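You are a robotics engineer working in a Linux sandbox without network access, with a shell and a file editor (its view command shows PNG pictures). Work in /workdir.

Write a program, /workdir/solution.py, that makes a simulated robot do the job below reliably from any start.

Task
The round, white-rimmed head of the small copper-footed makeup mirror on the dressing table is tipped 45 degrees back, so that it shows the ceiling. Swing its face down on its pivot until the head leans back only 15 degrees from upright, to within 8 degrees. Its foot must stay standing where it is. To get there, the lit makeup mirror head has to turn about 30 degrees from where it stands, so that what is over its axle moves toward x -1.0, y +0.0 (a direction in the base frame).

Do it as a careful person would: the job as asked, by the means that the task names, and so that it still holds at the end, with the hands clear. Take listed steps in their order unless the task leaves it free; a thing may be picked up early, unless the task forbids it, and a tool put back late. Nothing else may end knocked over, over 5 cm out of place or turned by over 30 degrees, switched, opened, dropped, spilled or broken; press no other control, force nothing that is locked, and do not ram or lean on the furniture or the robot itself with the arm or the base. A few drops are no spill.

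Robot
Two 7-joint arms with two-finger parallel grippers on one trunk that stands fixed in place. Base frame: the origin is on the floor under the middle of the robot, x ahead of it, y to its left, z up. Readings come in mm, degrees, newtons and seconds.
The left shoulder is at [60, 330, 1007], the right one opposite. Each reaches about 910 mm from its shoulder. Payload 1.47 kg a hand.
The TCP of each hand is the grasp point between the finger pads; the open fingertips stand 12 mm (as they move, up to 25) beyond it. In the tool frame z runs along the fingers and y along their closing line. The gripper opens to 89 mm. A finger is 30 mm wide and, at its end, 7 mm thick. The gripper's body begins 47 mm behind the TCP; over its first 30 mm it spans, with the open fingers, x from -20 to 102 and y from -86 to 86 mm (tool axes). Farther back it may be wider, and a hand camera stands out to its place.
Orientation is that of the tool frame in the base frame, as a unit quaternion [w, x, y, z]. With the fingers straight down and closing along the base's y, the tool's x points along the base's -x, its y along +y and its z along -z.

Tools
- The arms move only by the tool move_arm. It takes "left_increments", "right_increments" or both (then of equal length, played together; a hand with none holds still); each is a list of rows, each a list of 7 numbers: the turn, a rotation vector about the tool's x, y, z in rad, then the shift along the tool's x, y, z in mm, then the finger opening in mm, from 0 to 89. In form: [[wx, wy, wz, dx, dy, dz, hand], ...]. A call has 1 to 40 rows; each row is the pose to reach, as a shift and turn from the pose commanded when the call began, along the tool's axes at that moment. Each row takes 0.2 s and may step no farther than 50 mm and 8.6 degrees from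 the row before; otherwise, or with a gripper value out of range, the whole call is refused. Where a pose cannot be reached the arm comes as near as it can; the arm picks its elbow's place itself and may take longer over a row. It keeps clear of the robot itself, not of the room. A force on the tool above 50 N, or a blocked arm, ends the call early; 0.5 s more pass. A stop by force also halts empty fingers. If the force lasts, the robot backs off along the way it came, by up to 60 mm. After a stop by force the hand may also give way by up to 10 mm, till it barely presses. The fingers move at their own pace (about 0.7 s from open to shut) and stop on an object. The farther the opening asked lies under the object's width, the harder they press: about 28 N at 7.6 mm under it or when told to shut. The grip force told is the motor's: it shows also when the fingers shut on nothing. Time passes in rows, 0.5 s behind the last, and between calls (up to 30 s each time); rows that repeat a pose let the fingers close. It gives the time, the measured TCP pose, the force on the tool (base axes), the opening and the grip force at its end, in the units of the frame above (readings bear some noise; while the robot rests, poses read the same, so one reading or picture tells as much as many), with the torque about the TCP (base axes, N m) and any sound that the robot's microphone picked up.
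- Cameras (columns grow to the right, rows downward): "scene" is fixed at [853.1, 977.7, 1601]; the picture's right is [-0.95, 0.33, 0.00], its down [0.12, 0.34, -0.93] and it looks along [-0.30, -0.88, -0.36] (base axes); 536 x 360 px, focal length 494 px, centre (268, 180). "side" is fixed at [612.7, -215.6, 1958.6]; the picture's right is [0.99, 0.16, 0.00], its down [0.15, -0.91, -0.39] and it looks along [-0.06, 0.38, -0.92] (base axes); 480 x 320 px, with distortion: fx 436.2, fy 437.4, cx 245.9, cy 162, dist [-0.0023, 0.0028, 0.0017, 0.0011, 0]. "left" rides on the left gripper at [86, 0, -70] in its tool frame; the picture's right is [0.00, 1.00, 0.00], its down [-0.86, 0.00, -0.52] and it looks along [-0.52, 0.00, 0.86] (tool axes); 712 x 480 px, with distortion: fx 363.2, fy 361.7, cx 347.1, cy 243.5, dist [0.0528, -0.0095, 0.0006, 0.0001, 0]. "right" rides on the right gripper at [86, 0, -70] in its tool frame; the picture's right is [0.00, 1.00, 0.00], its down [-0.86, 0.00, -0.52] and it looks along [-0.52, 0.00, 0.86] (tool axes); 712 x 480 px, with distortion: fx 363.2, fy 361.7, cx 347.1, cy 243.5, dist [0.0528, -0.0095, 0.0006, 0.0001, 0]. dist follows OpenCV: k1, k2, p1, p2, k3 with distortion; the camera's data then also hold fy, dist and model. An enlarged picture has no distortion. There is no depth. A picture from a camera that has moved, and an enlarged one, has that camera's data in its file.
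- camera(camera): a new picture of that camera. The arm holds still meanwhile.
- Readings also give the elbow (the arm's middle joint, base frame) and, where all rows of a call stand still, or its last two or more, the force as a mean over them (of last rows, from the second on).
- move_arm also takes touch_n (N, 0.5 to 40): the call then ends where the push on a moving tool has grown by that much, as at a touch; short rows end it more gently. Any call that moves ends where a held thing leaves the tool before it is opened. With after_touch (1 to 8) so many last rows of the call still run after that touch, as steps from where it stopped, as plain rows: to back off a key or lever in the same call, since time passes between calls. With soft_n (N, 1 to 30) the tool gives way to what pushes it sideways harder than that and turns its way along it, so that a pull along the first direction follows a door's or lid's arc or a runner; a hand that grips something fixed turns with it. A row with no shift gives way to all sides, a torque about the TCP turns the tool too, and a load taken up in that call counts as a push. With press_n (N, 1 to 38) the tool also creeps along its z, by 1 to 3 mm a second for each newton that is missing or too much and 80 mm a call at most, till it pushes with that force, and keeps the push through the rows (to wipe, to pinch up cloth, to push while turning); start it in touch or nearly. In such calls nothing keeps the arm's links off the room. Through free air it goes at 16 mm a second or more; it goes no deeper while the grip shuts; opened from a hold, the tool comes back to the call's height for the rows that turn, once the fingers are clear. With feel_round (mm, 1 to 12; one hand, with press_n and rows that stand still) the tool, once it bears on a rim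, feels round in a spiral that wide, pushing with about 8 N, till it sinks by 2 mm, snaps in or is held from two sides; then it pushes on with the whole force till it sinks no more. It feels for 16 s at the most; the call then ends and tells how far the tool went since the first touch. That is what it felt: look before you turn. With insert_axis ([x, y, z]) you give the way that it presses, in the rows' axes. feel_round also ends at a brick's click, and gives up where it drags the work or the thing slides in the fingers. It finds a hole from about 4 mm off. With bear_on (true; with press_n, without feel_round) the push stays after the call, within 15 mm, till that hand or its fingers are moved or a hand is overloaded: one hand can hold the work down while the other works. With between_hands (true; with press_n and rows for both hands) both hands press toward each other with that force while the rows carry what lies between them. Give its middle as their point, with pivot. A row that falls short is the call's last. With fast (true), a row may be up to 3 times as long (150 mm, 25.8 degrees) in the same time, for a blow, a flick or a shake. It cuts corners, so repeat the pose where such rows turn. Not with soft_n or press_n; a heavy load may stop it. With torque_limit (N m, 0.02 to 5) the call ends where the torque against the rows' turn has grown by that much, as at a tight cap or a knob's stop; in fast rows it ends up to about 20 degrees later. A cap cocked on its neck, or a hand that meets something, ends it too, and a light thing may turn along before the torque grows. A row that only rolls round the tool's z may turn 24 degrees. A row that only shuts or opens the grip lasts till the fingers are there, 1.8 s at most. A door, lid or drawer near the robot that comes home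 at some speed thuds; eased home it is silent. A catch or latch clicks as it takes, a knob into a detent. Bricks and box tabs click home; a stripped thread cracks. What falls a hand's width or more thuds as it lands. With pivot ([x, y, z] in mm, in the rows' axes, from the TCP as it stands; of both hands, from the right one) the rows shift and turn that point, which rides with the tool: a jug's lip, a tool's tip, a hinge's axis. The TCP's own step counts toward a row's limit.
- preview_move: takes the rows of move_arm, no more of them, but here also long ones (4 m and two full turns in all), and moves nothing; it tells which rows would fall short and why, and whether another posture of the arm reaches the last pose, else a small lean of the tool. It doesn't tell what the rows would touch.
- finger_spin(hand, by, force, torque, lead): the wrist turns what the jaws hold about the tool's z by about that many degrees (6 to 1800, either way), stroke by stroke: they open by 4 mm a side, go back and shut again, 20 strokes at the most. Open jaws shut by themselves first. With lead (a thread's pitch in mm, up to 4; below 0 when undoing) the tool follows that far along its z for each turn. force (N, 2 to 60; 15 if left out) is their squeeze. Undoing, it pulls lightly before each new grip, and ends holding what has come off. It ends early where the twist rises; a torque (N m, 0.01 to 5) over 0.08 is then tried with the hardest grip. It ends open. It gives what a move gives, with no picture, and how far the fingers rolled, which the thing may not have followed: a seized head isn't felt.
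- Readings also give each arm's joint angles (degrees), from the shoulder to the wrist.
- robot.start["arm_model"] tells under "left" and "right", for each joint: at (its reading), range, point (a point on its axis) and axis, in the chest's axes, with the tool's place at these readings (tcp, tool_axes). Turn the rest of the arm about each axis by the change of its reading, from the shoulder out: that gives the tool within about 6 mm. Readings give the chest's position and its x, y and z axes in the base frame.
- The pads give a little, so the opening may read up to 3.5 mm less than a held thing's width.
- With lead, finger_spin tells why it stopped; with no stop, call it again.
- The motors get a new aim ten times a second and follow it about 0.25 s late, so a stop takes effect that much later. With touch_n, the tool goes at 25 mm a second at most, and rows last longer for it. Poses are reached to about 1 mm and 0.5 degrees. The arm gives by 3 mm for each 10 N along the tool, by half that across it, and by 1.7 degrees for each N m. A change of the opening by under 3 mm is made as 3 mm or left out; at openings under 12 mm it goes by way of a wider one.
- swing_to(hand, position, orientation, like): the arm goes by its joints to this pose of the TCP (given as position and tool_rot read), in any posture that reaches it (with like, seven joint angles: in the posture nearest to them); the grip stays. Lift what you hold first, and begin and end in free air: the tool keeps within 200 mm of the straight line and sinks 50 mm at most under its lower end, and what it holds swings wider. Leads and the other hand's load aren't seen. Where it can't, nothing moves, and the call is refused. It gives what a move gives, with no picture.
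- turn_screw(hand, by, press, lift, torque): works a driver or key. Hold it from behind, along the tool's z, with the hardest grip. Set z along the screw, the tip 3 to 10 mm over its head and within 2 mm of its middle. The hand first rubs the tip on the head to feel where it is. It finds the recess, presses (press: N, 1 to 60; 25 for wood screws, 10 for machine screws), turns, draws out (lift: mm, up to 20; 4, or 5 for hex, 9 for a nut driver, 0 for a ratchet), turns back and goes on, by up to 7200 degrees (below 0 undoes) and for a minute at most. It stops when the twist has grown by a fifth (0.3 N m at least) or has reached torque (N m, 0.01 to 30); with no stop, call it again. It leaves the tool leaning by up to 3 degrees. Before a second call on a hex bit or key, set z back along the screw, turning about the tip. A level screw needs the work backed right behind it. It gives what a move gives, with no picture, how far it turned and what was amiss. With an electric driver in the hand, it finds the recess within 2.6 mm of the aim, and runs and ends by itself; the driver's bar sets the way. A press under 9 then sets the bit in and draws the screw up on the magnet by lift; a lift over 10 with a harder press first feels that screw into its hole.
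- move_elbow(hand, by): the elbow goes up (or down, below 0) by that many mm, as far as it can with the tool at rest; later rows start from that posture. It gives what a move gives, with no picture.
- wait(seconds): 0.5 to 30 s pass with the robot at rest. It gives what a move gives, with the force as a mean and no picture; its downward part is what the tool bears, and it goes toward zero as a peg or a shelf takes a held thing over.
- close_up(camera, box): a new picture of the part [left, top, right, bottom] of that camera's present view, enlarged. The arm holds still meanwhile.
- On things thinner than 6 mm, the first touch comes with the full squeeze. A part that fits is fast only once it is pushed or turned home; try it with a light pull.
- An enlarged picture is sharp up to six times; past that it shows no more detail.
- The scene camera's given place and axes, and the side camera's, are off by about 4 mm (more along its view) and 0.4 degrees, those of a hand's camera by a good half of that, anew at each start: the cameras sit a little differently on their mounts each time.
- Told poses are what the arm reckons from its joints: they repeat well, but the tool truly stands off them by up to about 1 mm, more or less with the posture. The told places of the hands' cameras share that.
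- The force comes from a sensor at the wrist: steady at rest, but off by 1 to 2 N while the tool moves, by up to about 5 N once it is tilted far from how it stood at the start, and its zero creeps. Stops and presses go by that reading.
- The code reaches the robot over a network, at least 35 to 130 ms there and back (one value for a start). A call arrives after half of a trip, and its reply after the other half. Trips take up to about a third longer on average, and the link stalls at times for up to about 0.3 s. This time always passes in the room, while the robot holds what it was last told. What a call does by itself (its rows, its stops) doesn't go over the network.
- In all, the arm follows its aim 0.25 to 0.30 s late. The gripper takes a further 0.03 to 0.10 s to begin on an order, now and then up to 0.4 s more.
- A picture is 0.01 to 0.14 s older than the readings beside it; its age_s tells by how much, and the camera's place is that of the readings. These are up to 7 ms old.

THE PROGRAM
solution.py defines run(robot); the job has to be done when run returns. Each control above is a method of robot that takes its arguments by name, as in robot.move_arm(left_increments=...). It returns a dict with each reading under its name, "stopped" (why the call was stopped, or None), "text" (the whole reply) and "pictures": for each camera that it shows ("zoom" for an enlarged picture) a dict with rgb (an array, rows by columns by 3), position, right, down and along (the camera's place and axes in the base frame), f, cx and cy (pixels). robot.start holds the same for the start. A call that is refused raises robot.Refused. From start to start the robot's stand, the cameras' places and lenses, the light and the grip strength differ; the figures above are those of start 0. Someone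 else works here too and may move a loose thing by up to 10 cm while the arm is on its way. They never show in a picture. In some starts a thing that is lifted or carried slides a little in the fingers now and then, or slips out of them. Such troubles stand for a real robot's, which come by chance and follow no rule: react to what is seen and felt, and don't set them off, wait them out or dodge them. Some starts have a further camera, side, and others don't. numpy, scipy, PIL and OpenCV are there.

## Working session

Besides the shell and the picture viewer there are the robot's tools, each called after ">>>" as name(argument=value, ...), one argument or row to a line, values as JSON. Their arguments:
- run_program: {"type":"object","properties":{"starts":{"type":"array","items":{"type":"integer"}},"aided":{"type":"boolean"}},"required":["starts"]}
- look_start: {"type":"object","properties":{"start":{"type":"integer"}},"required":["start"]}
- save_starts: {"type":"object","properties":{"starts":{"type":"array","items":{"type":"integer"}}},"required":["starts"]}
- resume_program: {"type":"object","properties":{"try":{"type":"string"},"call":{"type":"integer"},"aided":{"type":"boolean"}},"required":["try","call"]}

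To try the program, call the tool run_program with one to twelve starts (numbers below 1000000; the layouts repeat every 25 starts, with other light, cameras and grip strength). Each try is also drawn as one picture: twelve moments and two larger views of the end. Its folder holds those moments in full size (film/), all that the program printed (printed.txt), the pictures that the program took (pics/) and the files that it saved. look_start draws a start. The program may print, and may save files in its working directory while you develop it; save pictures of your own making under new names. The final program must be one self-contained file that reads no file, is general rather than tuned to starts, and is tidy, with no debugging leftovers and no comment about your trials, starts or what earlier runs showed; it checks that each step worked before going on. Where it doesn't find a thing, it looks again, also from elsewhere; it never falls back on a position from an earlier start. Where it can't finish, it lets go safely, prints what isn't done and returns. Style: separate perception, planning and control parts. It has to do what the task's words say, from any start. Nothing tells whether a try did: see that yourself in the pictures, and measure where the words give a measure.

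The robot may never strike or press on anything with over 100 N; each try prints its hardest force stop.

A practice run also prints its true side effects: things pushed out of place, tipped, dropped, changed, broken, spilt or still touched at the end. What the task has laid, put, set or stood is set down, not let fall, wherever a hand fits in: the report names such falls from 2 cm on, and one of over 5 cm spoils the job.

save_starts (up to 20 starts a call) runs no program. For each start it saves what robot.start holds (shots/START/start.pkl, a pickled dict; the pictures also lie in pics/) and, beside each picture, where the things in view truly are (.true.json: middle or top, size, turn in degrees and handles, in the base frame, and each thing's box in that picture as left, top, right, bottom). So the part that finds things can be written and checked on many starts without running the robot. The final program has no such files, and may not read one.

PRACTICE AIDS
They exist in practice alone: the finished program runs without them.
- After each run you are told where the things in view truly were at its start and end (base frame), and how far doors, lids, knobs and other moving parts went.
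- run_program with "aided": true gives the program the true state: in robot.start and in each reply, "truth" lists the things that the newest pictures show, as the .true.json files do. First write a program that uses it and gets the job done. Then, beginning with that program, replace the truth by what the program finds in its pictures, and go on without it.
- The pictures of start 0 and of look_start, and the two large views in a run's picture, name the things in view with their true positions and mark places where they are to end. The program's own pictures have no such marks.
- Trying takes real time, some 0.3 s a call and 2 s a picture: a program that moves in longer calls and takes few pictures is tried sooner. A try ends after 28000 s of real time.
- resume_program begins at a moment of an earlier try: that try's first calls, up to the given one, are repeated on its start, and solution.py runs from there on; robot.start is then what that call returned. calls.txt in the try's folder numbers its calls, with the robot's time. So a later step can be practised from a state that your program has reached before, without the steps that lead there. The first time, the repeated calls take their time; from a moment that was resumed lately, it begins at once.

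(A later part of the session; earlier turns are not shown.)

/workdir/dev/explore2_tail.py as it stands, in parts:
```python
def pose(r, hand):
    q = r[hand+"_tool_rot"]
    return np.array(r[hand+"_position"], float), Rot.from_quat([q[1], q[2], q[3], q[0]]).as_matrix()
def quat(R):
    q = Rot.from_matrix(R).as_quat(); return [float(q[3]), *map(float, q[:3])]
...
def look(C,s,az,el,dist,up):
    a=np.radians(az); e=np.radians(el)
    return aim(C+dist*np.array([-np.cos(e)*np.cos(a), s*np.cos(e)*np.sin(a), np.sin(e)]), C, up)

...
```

View /workdir/pics/m.png

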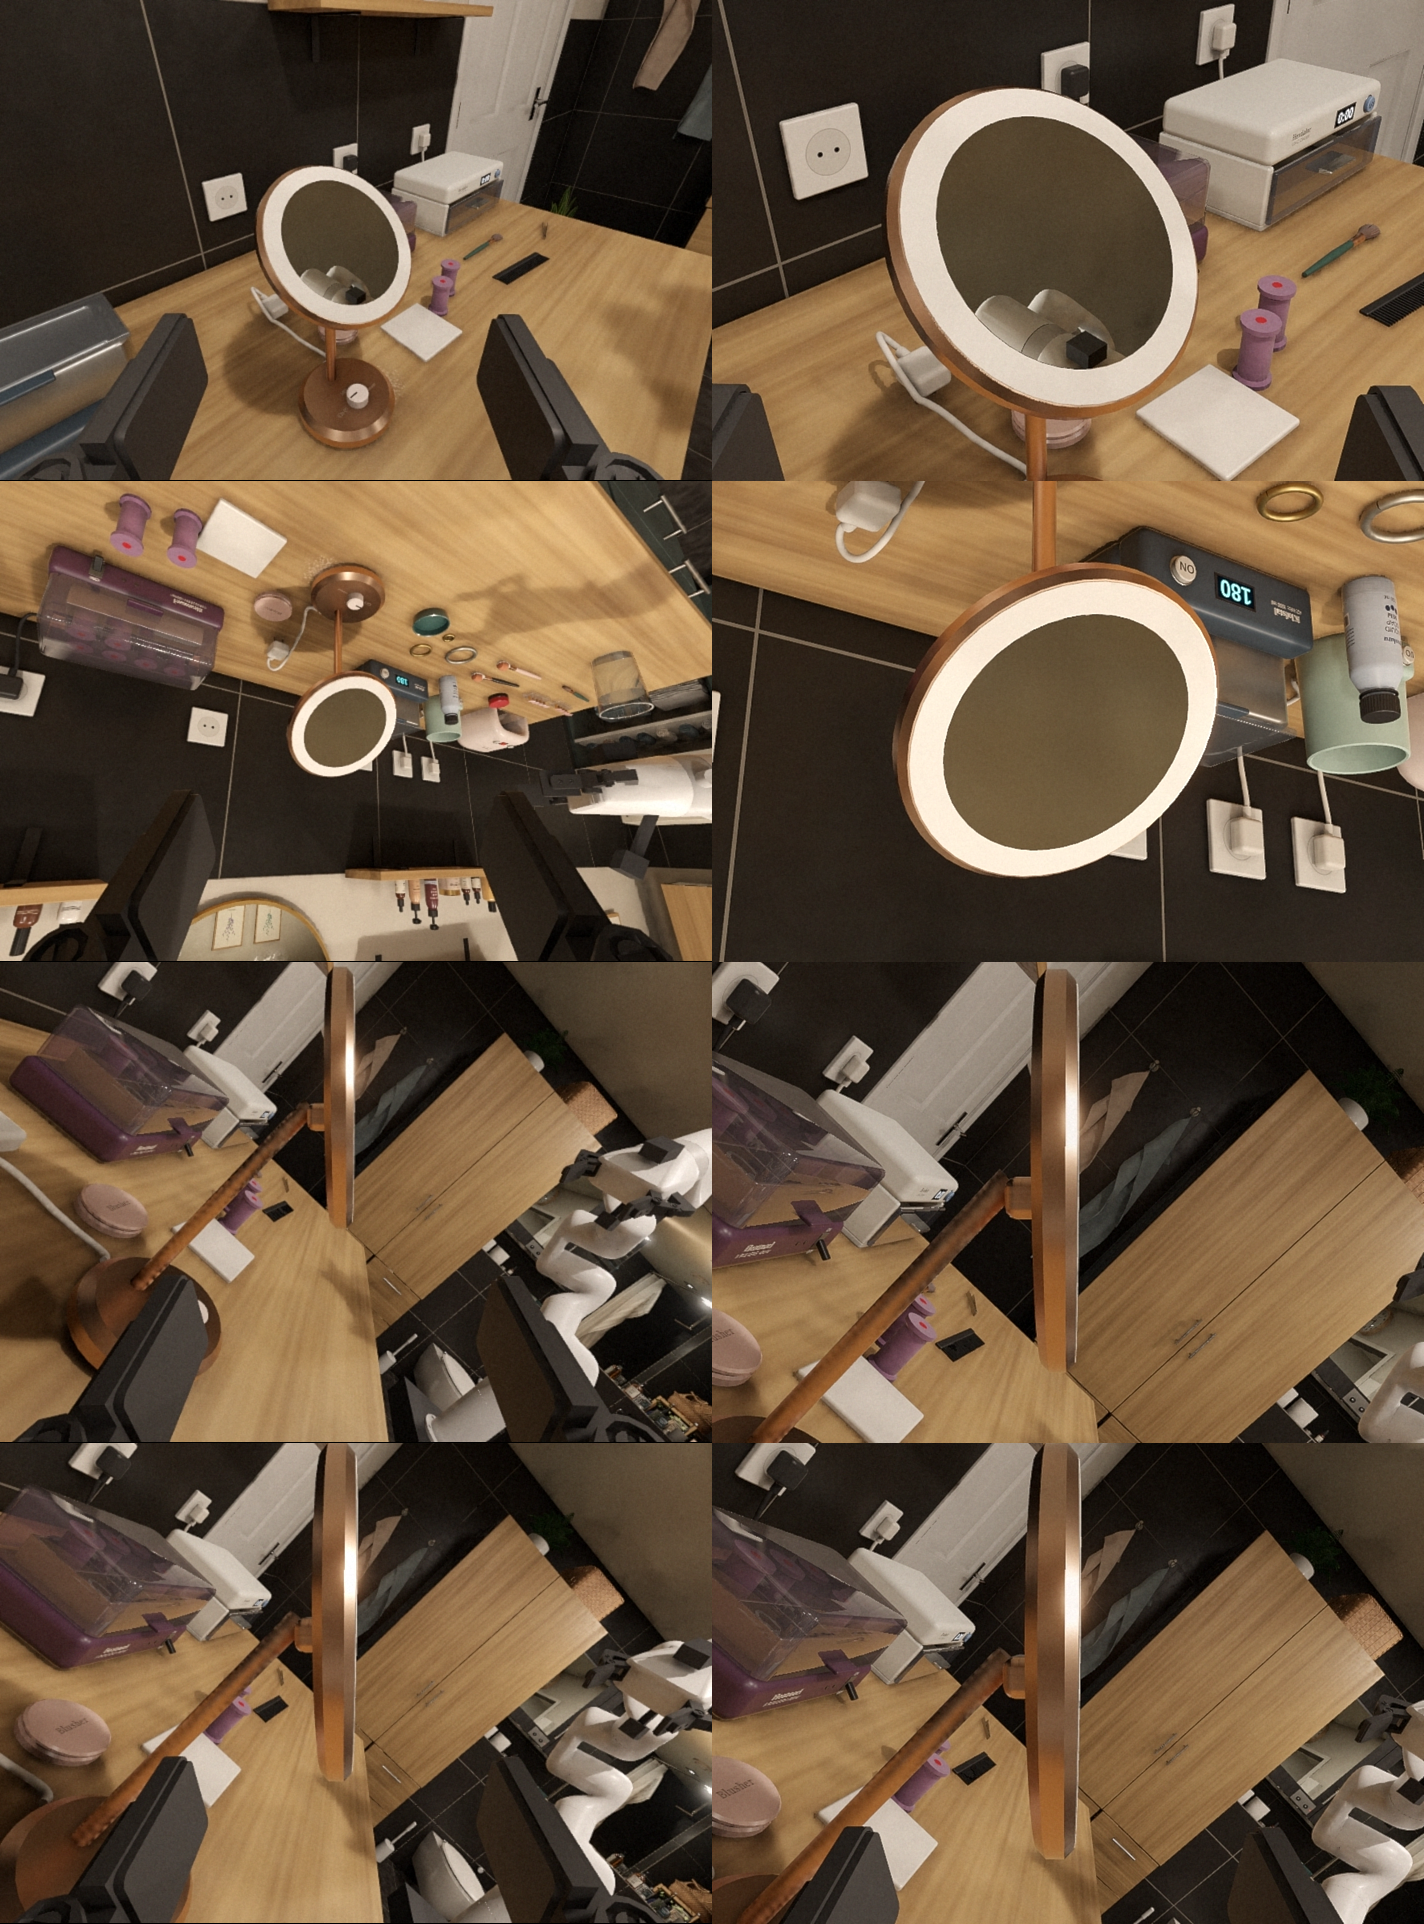

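View /workdir/runs/005_start0/film.png

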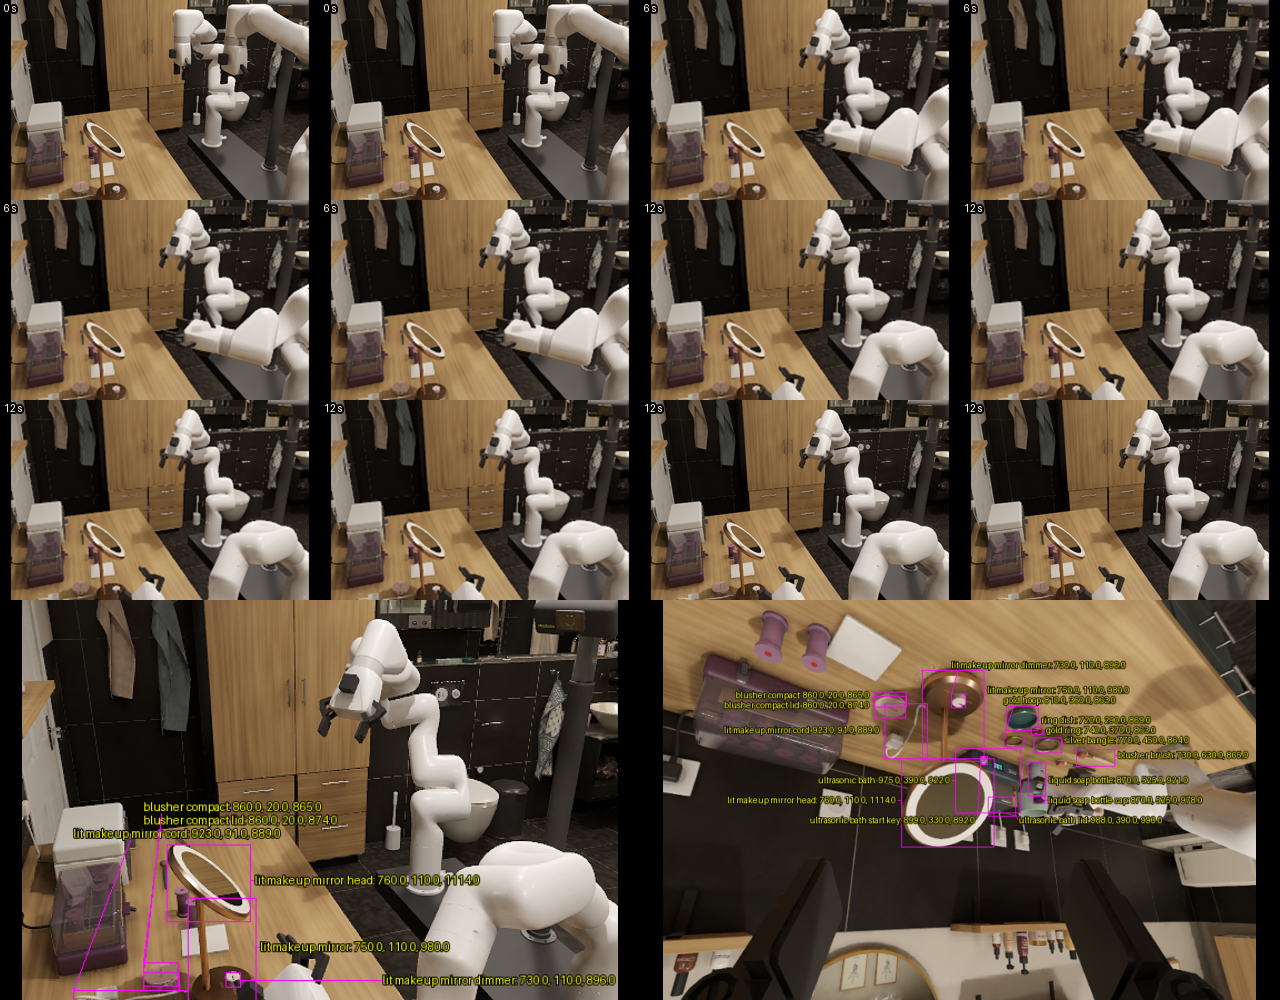

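```bash
cd /workdir/dev; cat > perc.py <<'EOF'
from dataclasses import dataclass
import cv2
import numpy as np
from scipy.ndimage import gaussian_filter1d, map_coordinates
from scipy.optimize import least_squares
from scipy.spatial.transform import Rotation

RING_OUTER = 86.0
RING_INNER = 67.0
START_LEAN = 45.0
UP = np.array([0.0, 0.0, 1.0])

def unit(v):
    return v / np.linalg.norm(v, axis=-1, keepdims=True)

@dataclass
class Head:
    centre: np.ndarray
    heading: float
    lean: float

    @property
    def axle(self):
        h = np.radians(self.heading)
        return np.array([-np.sin(h), np.cos(h), 0.0])
    @property
    def normal(self):
        t = np.radians(self.lean)
        return np.sin(t) * UP - np.cos(t) * np.cross(self.axle, UP)
    @property
    def up(self):
        return np.cross(self.axle, self.normal)
    def circle(self, radius, angles):
        return self.centre + np.reshape(radius, (-1, 1)) * (np.outer(np.cos(angles), self.axle) + np.outer(np.sin(angles), self.up))

class View:
    def __init__(self, camera, picture):
        self.camera = camera
        self.white = picture["rgb"].min(axis=2).astype(np.float32)
        self.position = np.array(picture["position"], float)
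        self.axes = np.array([picture[k] for k in ("right", "down", "along")], float)
        self.focal = np.array([picture["f"], picture.get("fy", picture["f"])], float)
        self.middle = np.array([picture["cx"], picture["cy"]], float)
        self.dist = np.array(picture.get("dist", np.zeros(5)), float)

    def project(self, points, mount=np.zeros(6)):
        local = (np.atleast_2d(points) - self.position) @ self.axes.T
        local = local + mount[:3] + np.cross(np.radians(mount[3:]), local)
        x, y = (local[:, :2] / np.maximum(local[:, 2:], 1.0)).T
        k1, k2, p1, p2, k3 = self.dist
        r2 = x * x + y * y
        gain = 1 + r2 * (k1 + r2 * (k2 + r2 * k3))
        bent = np.c_[x * gain + 2 * p1 * x * y + p2 * (r2 + 2 * x * x),
                     y * gain + p1 * (r2 + 2 * y * y) + 2 * p2 * x * y]
        return bent * self.focal + self.middle - PIX

    def rays(self, pixels):
        flat = (np.atleast_2d(pixels) + PIX - self.middle) / self.focal
        flat = cv2.undistortPoints(flat[:, None, :], np.eye(3), self.dist)[:, 0]
        return unit(np.c_[flat, np.ones(len(flat))] @ self.axes)

    def sample(self, pixels):
        return map_coordinates(self.white, [pixels[..., 1], pixels[..., 0]], order=1, cval=np.nan)
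PIX = 0.5
EOF
cat > t3.py <<'EOF'
import pickle, numpy as np, cv2
import perc
from perc import *
from PIL import Image
pics=pickle.load(open('../runs/005_start0/views.pkl','rb'))
ang=np.linspace(0,2*np.pi,120,endpoint=False)
def edges(v,h,ro,ri,mount,w):
    out=[]
    for r,sg in ((ro,1),(ri,-1)):
        p=v.project(h.circle(r,ang),mount); t=unit(v.project(h.circle(r,ang+.01),mount)-p)
        n=np.c_[t[:,1],-t[:,0]]; rad=v.project(h.circle(r+1,ang),mount)-p
        n*=np.sign((n*rad).sum(1))[:,None]*sg
        s=np.arange(-w,w+.01,.25)
        prof=v.sample(p[:,None]+s[None,:,None]*n[:,None])
        g=-gaussian_filter1d(np.nan_to_num(prof),3,axis=1,order=1)
        k=g.argmax(1); ok=(g.max(1)>2)&np.isfinite(prof).all(1)
        out.append((sg,ang[ok],(p+s[k][:,None]*n)[ok],n[ok]))
    return out
for name in ('look_zoom','look','obs_zoom','scene_zoom','side_zoom'):
    v=View(name,pics[name]); x=np.r_[756,110,1111,0,45,67.]
    ro=86
    for w in (14,8,4,3,3):
        h=Head(x[:3],x[3],x[4]); E=edges(v,h,ro,x[5],np.zeros(6),w)
        def res(x):
            h=Head(x[:3],x[3],x[4])
            return np.concatenate([((v.project(h.circle(ro if sg>0 else x[5],a))-p)*n).sum(1) for sg,a,p,n in E])
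        o=least_squares(res,x,loss='soft_l1',f_scale=.5); x=o.x
    d=x[:3]-v.position; dt=np.array([756,110,1111])-v.position
    print(name,x.round(2),'med',np.median(abs(o.fun)).round(2),'ro implied',(ro*np.linalg.norm(dt)/np.linalg.norm(d)).round(2), 'ratio',(x[5]/ro).round(4))
im=Image.fromarray(pics['pre120_zoom']['rgb']).crop((260,150,400,330)).resize((700,900),Image.LANCZOS)
im2=Image.fromarray(pics['pre50_zoom']['rgb']).crop((260,250,400,430)).resize((700,900),Image.LANCZOS)
o=Image.new('RGB',(1400,900));o.paste(im,(0,0));o.paste(im2,(700,0));o.save('../pics/m.png')
piv=np.array([[762,110,1105.]]); n=np.array([-1,0,1])/2**.5
for nm in ('pre120_zoom','pre50_zoom'):
    v=View('l',pics[nm]); print(nm,v.project(piv),v.project(piv+10*n), v.project(piv+10*n+[0,90,0]), v.project(piv+[0,90,0]))
EOF
python3 t3.py
```

```text
look_zoom [ 7.5220e+02  1.1435e+02  1.1190e+03 -1.0000e-02  4.4690e+01  6.8880e+01] med 0.25 ro implied 88.06 ratio 0.8009
look [ 7.51670e+02  1.14990e+02  1.11927e+03 -8.00000e-02  4.45700e+01
  6.85500e+01] med 0.23 ro implied 88.26 ratio 0.797
obs_zoom [7.48610e+02 1.07320e+02 1.12311e+03 4.50000e-01 4.51900e+01 6.82900e+01] med 0.27 ro implied 87.74 ratio 0.7941
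scene_zoom [7.54250e+02 1.17930e+02 1.12593e+03 3.00000e-02 4.47000e+01 6.86500e+01] med 0.24 ro implied 87.22 ratio 0.7982
side_zoom [7.4916e+02 1.0566e+02 1.1349e+03 3.9000e-01 4.5190e+01 6.8990e+01] med 0.22 ro implied 88.37 ratio 0.8022
pre120_zoom [[333.15973458 229.87984222]] [[353.21053345 229.85155968]] [[351.44884271 224.54909492]] [[322.38094229 224.59123194]]
pre50_zoom [[332.6188524  227.29223652]] [[352.98589279 227.41865093]] [[350.42953515 251.90428203]] [[316.7340726  251.69747102]]
```

View /workdir/pics/m.png

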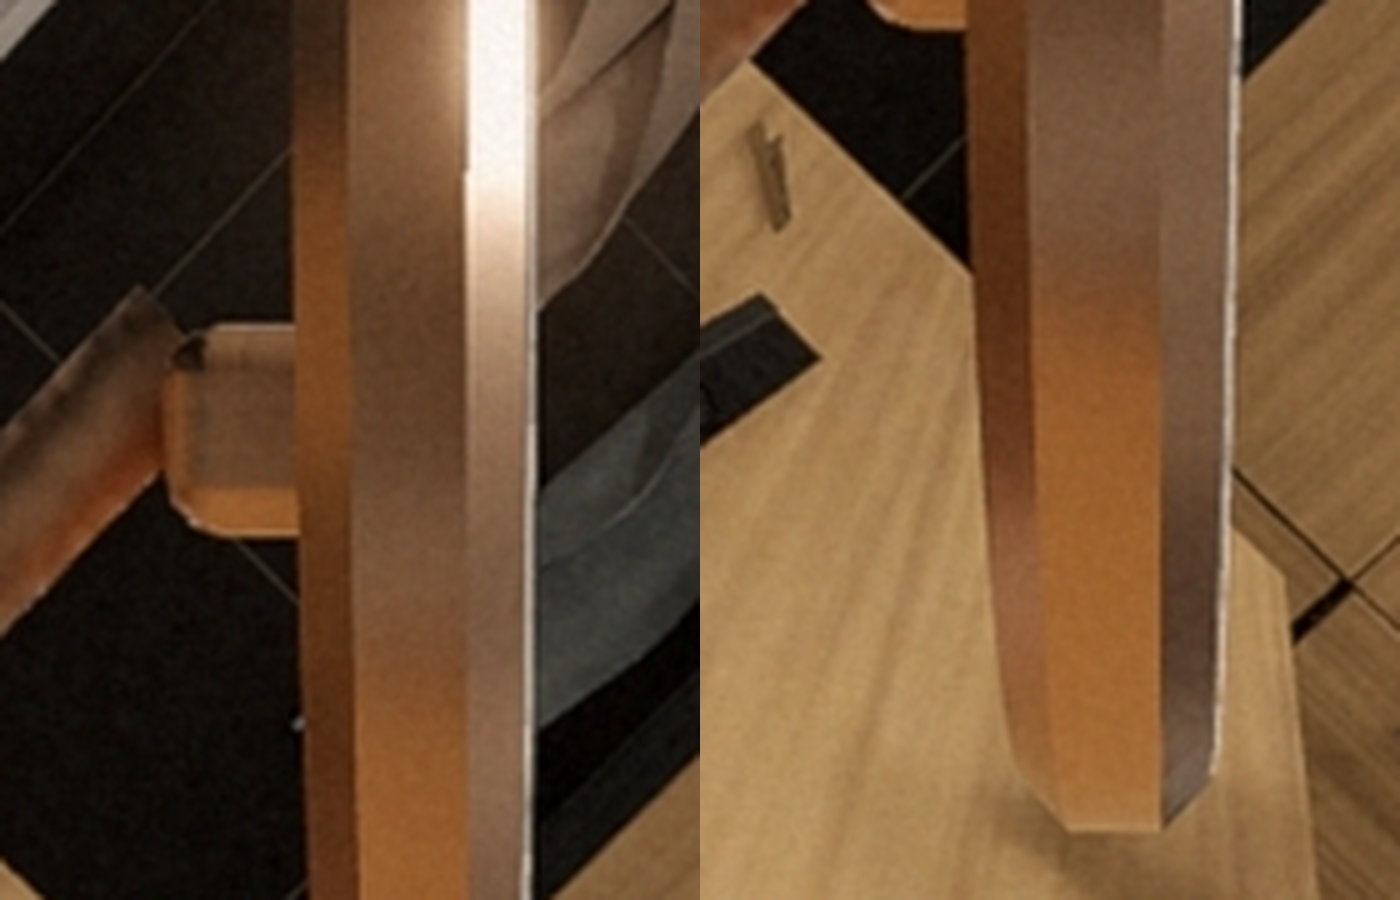

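```bash
cd /workdir/dev; cat > main.py <<'EOF'
"""Tilt the head of the makeup mirror from 45 to 15 degrees back.

Units: mm, degrees, newtons; places are in the robot's base frame.
"""
from dataclasses import dataclass, replace

import cv2
import numpy as np
from scipy.ndimage import gaussian_filter1d, map_coordinates
from scipy.optimize import least_squares
from scipy.spatial.transform import Rotation

# The task.
START_LEAN = 45.0
GOAL_LEAN = 15.0

# The mirror's build.
RING_OUTER = 87.5
RING_INNER = 70.0
HEAD_THICKNESS = 16.5
AXLE_DEPTH = 16.5

UP = np.array([0.0, 0.0, 1.0])


def unit(v):
    return v / np.linalg.norm(v, axis=-1, keepdims=True)


@dataclass(frozen=True)
class Head:
    centre: np.ndarray
    heading: float
    lean: float

    @property
    def axle(self):
        heading = np.radians(self.heading)
        return np.array([-np.sin(heading), np.cos(heading), 0.0])

    @property
    def normal(self):
        lean = np.radians(self.lean)
        return np.sin(lean) * UP - np.cos(lean) * np.cross(self.axle, UP)

    @property
    def up(self):
        return np.cross(self.axle, self.normal)

    @property
    def pivot(self):
        return self.centre - AXLE_DEPTH * self.normal

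    def leaning(self, lean):
        turned = replace(self, lean=lean)
        return replace(turned, centre=self.pivot + AXLE_DEPTH * turned.normal)

    def circle(self, radius, angles):
        spokes = np.outer(np.cos(angles), self.axle) + np.outer(np.sin(angles), self.up)
        return self.centre + np.reshape(radius, (-1, 1)) * spokes


# Perception

EDGE_ANGLES = np.linspace(0, 2 * np.pi, 90, endpoint=False)
MOUNT_SPREAD = {"scene": (4.0, 0.4), "side": (4.0, 0.4), "left": (2.0, 0.22), "right": (2.0, 0.22)}


class View:
    def __init__(self, camera, picture):
        self.camera = camera
        self.white = picture["rgb"].min(axis=2).astype(np.float32)
        self.position = np.array(picture["position"], float)
        self.axes = np.array([picture[name] for name in ("right", "down", "along")], float)
        self.focal = np.array([picture["f"], picture.get("fy", picture["f"])], float)
        self.middle = np.array([picture["cx"], picture["cy"]], float) - 0.5
        self.dist = np.array(picture.get("dist", np.zeros(5)), float)

    def project(self, points, mount=np.zeros(6)):
        local = (np.atleast_2d(points) - self.position) @ self.axes.T
        local = local + mount[:3] + np.cross(np.radians(mount[3:]), local)
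        x, y = (local[:, :2] / np.maximum(local[:, 2:], 1.0)).T
        k1, k2, p1, p2, k3 = self.dist
        r2 = x * x + y * y
        gain = 1 + r2 * (k1 + r2 * (k2 + r2 * k3))
        bent = np.c_[x * gain + 2 * p1 * x * y + p2 * (r2 + 2 * x * x),
                     y * gain + p1 * (r2 + 2 * y * y) + 2 * p2 * x * y]
        return bent * self.focal + self.middle

    def rays(self, pixels):
        flat = (np.atleast_2d(pixels) - self.middle) / self.focal
        flat = cv2.undistortPoints(flat[:, None, :], np.eye(3), self.dist)[:, 0]
        return unit(np.c_[flat, np.ones(len(flat))] @ self.axes)

    def sample(self, pixels):
        return map_coordinates(self.white, [pixels[..., 1], pixels[..., 0]], order=1, cval=np.nan)

    def pixels_per_mm(self, point):
        return self.focal[0] / np.linalg.norm(point - self.position)


def ellipse_points(ellipse, scale):
    middle, size, angle = ellipse
    cos, sin = np.cos(np.radians(angle)), np.sin(np.radians(angle))
    local = 0.5 * np.c_[np.cos(EDGE_ANGLES), np.sin(EDGE_ANGLES)] * size
    return middle + np.multiply.outer(scale, local @ [[cos, sin], [-sin, cos]])


def band_score(view, ellipse, scale):
    ratio = RING_INNER / RING_OUTER
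    radii = scale * np.array([ratio - 0.1, (1 + ratio) / 2, 1.08])
    inside, band, outside = view.sample(ellipse_points(ellipse, radii))
    level = np.median(np.nan_to_num(band))
    lit = np.abs(band - level) < 0.15 * level
    return (np.mean(lit & (inside < 0.8 * level)) + np.mean(lit & (outside < 0.8 * level))) / 2


def ring_outlines(view, count=4):
    smooth = cv2.GaussianBlur(view.white, (0, 0), 0.7)
    found = []
    for level in np.linspace(0.35, 0.9, 6) * np.percentile(smooth, 99.8):
        contours, _ = cv2.findContours((smooth > level).astype(np.uint8), cv2.RETR_LIST, cv2.CHAIN_APPROX_NONE)
        for contour in contours:
            points = contour[:, 0].astype(np.float32)
            n = len(points)
            if n < 70:
                continue
            arcs = [points] + [np.roll(points, -k * n // 8, axis=0)[:max(50, n // part)]
                               for part in (2, 4) for k in range(8)]
            for arc in arcs:
                ellipse = cv2.fitEllipse(arc)
                short, long = sorted(ellipse[1])
                if not (25 < long < 600 and short > 0.2 * long):
                    continue
                for scale in (1.0, RING_OUTER / RING_INNER):
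                    found.append((band_score(view, ellipse, scale), ellipse, scale))
    found.sort(key=lambda item: -item[0])
    outlines = []
    for score, ellipse, scale in found:
        if score < 0.45 or len(outlines) == count:
            break
        outline = ellipse_points(ellipse, scale)
        if all(np.linalg.norm(outline.mean(0) - other.mean(0)) > 4 for other in outlines):
            outlines.append(outline)
    return outlines


def head_from_outline(view, outline, expected_normal):
    rays = view.rays(outline)
    x, y, z = rays.T
    a, b, c, d, e, f = np.linalg.svd(np.c_[x * x, y * y, z * z, 2 * x * y, 2 * x * z, 2 * y * z])[2][-1]
    cone = np.array([[a, d, e], [d, b, f], [e, f, c]])
    (l3, l2, l1), vectors = np.linalg.eigh(cone * -np.sign(np.linalg.det(cone)))
    if not l3 < 0 < l2:
        return None
    ahead = vectors[:, 0] * np.sign(vectors[:, 0] @ rays[0]) * np.sqrt((l2 - l3) / (l1 - l3))
    aside = vectors[:, 2] * np.sqrt((l1 - l2) / (l1 - l3))
    aside = aside * -np.sign(aside @ expected_normal)
    normal = -(ahead + aside)
    centre = RING_OUTER / np.sqrt(-l1 * l3) * (l1 * ahead + l3 * aside)
    return Head(view.position + centre, np.degrees(np.arctan2(-normal[1], -normal[0])),
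                np.degrees(np.arcsin(np.clip(normal[2], -1, 1))))


@dataclass
class Edges:
    view: View
    radii: np.ndarray
    angles: np.ndarray
    pixels: np.ndarray
    normals: np.ndarray

    def misfit(self, head, mount=np.zeros(6)):
        expected = self.view.project(head.circle(self.radii, self.angles), mount)
        return np.sum((expected - self.pixels) * self.normals, axis=1)


def find_edges(view, head, reach_mm):
    angles = np.tile(EDGE_ANGLES, 2)
    radii = np.repeat([RING_OUTER, RING_INNER], len(EDGE_ANGLES))
    pixels = view.project(head.circle(radii, angles))
    tangents = unit(view.project(head.circle(radii, angles + 0.01)) - pixels)
    normals = np.c_[tangents[:, 1], -tangents[:, 0]]
    band = view.project(head.circle((RING_OUTER + RING_INNER) / 2, angles))
    normals *= np.sign(np.sum(normals * (pixels - band), axis=1))[:, None]
    reach = max(2.5, reach_mm * view.pixels_per_mm(head.centre))
    offsets = np.arange(-reach, reach, 0.2)
    profiles = view.sample(pixels[:, None] + offsets[:, None] * normals[:, None])
    drop = -gaussian_filter1d(np.nan_to_num(profiles), 3.5, axis=1, order=1, mode="nearest") / 0.2
    best = drop.argmax(axis=1)
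    level = np.median(np.nan_to_num(view.sample(band)))
    clear = ((drop.max(axis=1) > 0.05 * level) & (profiles.max(axis=1) > 0.8 * level)
             & (best > 0) & (best < len(offsets) - 1))
    pixels = pixels + offsets[best][:, None] * normals
    return Edges(view, radii[clear], angles[clear], pixels[clear], normals[clear])


@dataclass
class Sighting:
    head: Head
    edges: Edges
    support: float


def fit_head(view, head):
    for reach_mm in (8.0, 5.0, 3.0):
        edges = find_edges(view, head, reach_mm)
        if len(edges.angles) < len(EDGE_ANGLES):
            return None
        fit = least_squares(lambda x: edges.misfit(Head(x[:3], x[3], x[4])) + x[5],
                            np.r_[head.centre, head.heading, head.lean, 0.0], loss="cauchy", f_scale=0.7)
        head = Head(fit.x[:3], fit.x[3], fit.x[4])
    support = np.sum(np.abs(fit.fun) < 1.0) / (2 * len(EDGE_ANGLES))
    plausible = abs(head.heading) < 60 and -15 < head.lean < 60
    return Sighting(head, edges, support) if support > 0.6 and plausible else None


def sight_head(view, expected_normal):
    guesses = [head_from_outline(view, outline, expected_normal) for outline in ring_outlines(view)]
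    sightings = [fit_head(view, guess) for guess in guesses if guess]
    return max(filter(None, sightings), key=lambda sighting: sighting.support, default=None)


def fuse(sightings):
    def misfit(x):
        head, parts = Head(x[:3], x[3], x[4]), []
        for sighting, own in zip(sightings, x[5:].reshape(-1, 7)):
            spread = np.repeat(MOUNT_SPREAD[sighting.edges.view.camera], 3)
            error = (sighting.edges.misfit(head, own[:6]) + own[6]) / 0.7
            parts += [0.4 * np.sign(error) * np.sqrt(np.log1p(error ** 2)), own[:6] / spread]
        return np.concatenate(parts)

    heads = [sighting.head for sighting in sightings]
    start = np.r_[np.mean([np.r_[h.centre, h.heading, h.lean] for h in heads], axis=0),
                  np.zeros(7 * len(sightings))]
    x = least_squares(misfit, start).x
    return Head(x[:3], x[3], x[4])
EOF
cat > t4.py <<'EOF'
import pickle, json, time, glob, sys
from main import *
np.set_printoptions(precision=1,suppress=True,linewidth=150)
n0=Head(np.zeros(3),0,45).normal
for s in sorted(int(p.split('/')[-1]) for p in glob.glob('../shots/*')):
    st=pickle.load(open(f'../shots/{s}/start.pkl','rb'))
    piv=[t for t in json.load(open(f'../shots/{s}/pics/000_scene.true.json'))['things'] if 'mirror head' in t['name']][0]['pivot']
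    ss=[]; line=f'{s}: '
    for cam,p in st['pictures'].items():
        t=time.time(); g=sight_head(View(cam,p),n0); t=time.time()-t
        if g: ss.append(g); line+=f'{cam} {g.head.pivot-piv} h{g.head.heading:.1f} l{g.head.lean:.1f} s{g.support:.2f} t{t:.1f} | '
        else: line+=f'{cam} - | '
    if ss:
        h=fuse(ss); line+=f'=> {h.pivot-piv} {h.heading:.1f} {h.lean:.1f}'
    print(line)
pics=pickle.load(open('../runs/005_start0/views.pkl','rb'))
ss=[]
for k,p in pics.items():
    cam={'look':'left','obs':'right','pre120':'left','pre50':'left'}.get(k.split('_')[0],k.split('_')[0])
    g=sight_head(View(cam,p),n0)
    print(k, g and (g.head.pivot-[762,110,1105],g.head.heading,g.head.lean,g.support))
    if g and 'zoom' in k: ss.append(g)
h=fuse(ss); print(h.pivot-[762,110,1105],h)
EOF
python3 t4.py
```

```text
0: scene [  1.9 -11.   -1.1] h0.0 l44.7 s0.98 t0.5 | right - | left - | side [1.2 1.1 4.1] h0.5 l45.1 s0.96 t0.4 | => [ 1.9 -4.   3.1] 0.3 44.8
1: scene [-1.  -8.9  3. ] h-0.3 l45.2 s0.99 t0.7 | right - | left - | side [ 4.  -6.1 -5.1] h-0.4 l45.0 s1.00 t0.6 | => [ 0.9 -6.9 -1.9] -0.2 45.1
2: scene [ 9.   0.7 -5.3] h0.7 l44.9 s1.00 t0.6 | right - | left - | side [-2.2  3.5 -3. ] h0.1 l45.3 s0.97 t0.6 | => [ 4.   1.2 -4.1] 0.5 45.0
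3: scene [10.6 -1.6  4. ] h0.1 l44.9 s0.99 t0.6 | right - | left - | side [ 0.6  2.7 -2.3] h0.5 l44.9 s1.00 t0.6 | => [5.6 0.3 0.1] 0.2 44.8
4: scene [2.5 0.9 1.4] h0.2 l45.2 s1.00 t0.6 | right - | left - | side [ 5.9 -1.  -3.5] h0.2 l45.0 s0.99 t0.4 | => [ 3.8  0.5 -1.7] 0.3 45.1
5: scene [-2.  -3.8  1.2] h0.0 l44.8 s0.99 t0.4 | right - | left - | side [ 5.4 -0.9 -4.2] h-0.1 l45.1 s0.98 t0.4 | => [ 1.1 -2.6 -0.6] 0.2 44.8
6: scene [  9.  -10.3   5.1] h-0.1 l44.5 s0.99 t0.4 | right - | left - | side [10.  -0.5 -4.7] h0.0 l45.0 s0.93 t0.5 | => [ 9.3 -7.5  2.8] 0.0 44.5
7: scene [4.1 6.8 6.3] h0.5 l44.9 s0.98 t0.5 | right - | left - | side [2.3 0.7 2.9] h0.4 l44.9 s1.00 t0.5 | => [3.1 3.8 4. ] 0.4 44.8
8: scene [7.5 1.7 3.7] h0.4 l45.0 s0.97 t0.5 | right - | left - | side [ 0.7 -0.4 -1.7] h0.2 l45.1 s1.00 t0.8 | => [ 3.2  0.2 -0.2] 0.2 45.0
9: scene [-2.8 -4.7 -7.4] h0.5 l45.5 s0.97 t0.5 | right - | left - | side [ 7.4  0.9 -1. ] h-0.2 l45.2 s1.00 t0.6 | => [ 0.7 -3.  -4.6] 0.5 45.5
10: scene [ 2.5 -1.7 -2. ] h0.1 l45.1 s0.99 t0.6 | right - | left - | side [3.1 1.7 1.7] h0.1 l45.0 s1.00 t0.4 | => [ 2.8 -0.1  0. ] 0.1 45.1
11: scene [ 8.1 -2.9 -2.5] h0.6 l45.1 s1.00 t0.5 | right - | left - | side [ 6.5 -2.9  2.8] h0.1 l44.8 s1.00 t0.5 | => [ 7.2 -3.2 -0.3] 0.5 45.1
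12: scene [ 5.4  4.7 -0.8] h0.3 l45.0 s1.00 t0.5 | right - | left - | side [ 3.4  0.6 -5.1] h-0.1 l45.4 s0.97 t0.4 | => [ 4.6  3.3 -1.8] 0.2 45.1
13: scene [ 7.7 -2.8  5.8] h-0.2 l44.9 s0.98 t0.6 | right - | left - | side [ 7.6  3.7 -3.5] h-0.0 l45.0 s1.00 t0.5 | => [ 7.8 -0.1  0.4] -0.3 44.8
14: scene [ 4.7 -0.5  4.2] h0.2 l44.8 s0.98 t0.5 | right - | left - | side [9.4 7.6 2.2] h0.5 l44.7 s0.98 t0.5 | => [6.6 2.6 3.1] 0.4 44.7
scene_zoom (array([ 2.2, -7.7,  0.6]), np.float64(0.027675104538354228), np.float64(44.69090441328807), np.float64(0.9888888888888889))
side_zoom (array([1. , 0.9, 4.9]), np.float64(0.3621943229594306), np.float64(45.185227746440916), np.float64(0.9722222222222222))
look (array([ 5.9,  0.5, -0.9]), np.float64(-0.12874998036384785), np.float64(44.601745956217485), np.float64(1.0))
look_zoom (array([ 5.9,  0.4, -0.7]), np.float64(-0.019510244780613598), np.float64(44.764960565923246), np.float64(0.9222222222222223))
obs (array([6.9, 4.2, 3.2]), np.float64(0.3561765788596272), np.float64(45.156811328580936), np.float64(1.0))
obs_zoom (array([6.8, 3.7, 2.8]), np.float64(0.3970259575775389), np.float64(45.192931102392976), np.float64(0.9388888888888889))
pre120 None
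pre120_zoom None
pre50 None
pre50_zoom None
[6.1 1.1 1.4] Head(centre=array([ 756.4,  111. , 1118. ]), heading=np.float64(0.25819680398778916), lean=np.float64(44.870788862823346))
```

```bash
cd /workdir; python3 - <<'EOF'
src=open('dev/explore2_tail.py').read().split('def run(robot)')[0]
src='import numpy as np, pickle\nfrom scipy.spatial.transform import Rotation as Rot\n'+src+'''
def run(robot):
    r = robot.start
    piv = np.array([t for t in r["truth"] if "mirror head" in t["name"]][0]["pivot"]); C = piv + [-8, 0, 13]
    pics = {"pivot": piv}
    for hand, s in (("left", 1), ("right", -1)):
        p, R = look(C, s, 45, 30, 420, 1)
        r = robot.swing_to(hand=hand, position=p.tolist(), orientation=quat(R), like=r[hand+"_joint angles"])
        print(hand, r["time_s"], r["stopped"], r[hand+"_joint angles"], r[hand+"_elbow"], np.round(pose(r,hand)[0]-p,1))
    for cam in ("left", "right"):
        pics[cam] = robot.camera(camera=cam)["pictures"][cam]
    for cam in ("scene", "side"):
        if cam in robot.start["pictures"]: pics[cam] = robot.start["pictures"][cam]
    pickle.dump(pics, open("views.pkl", "wb"))
'''
open('solution.py','w').write(src)
EOF
```

```text
(no output)
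```

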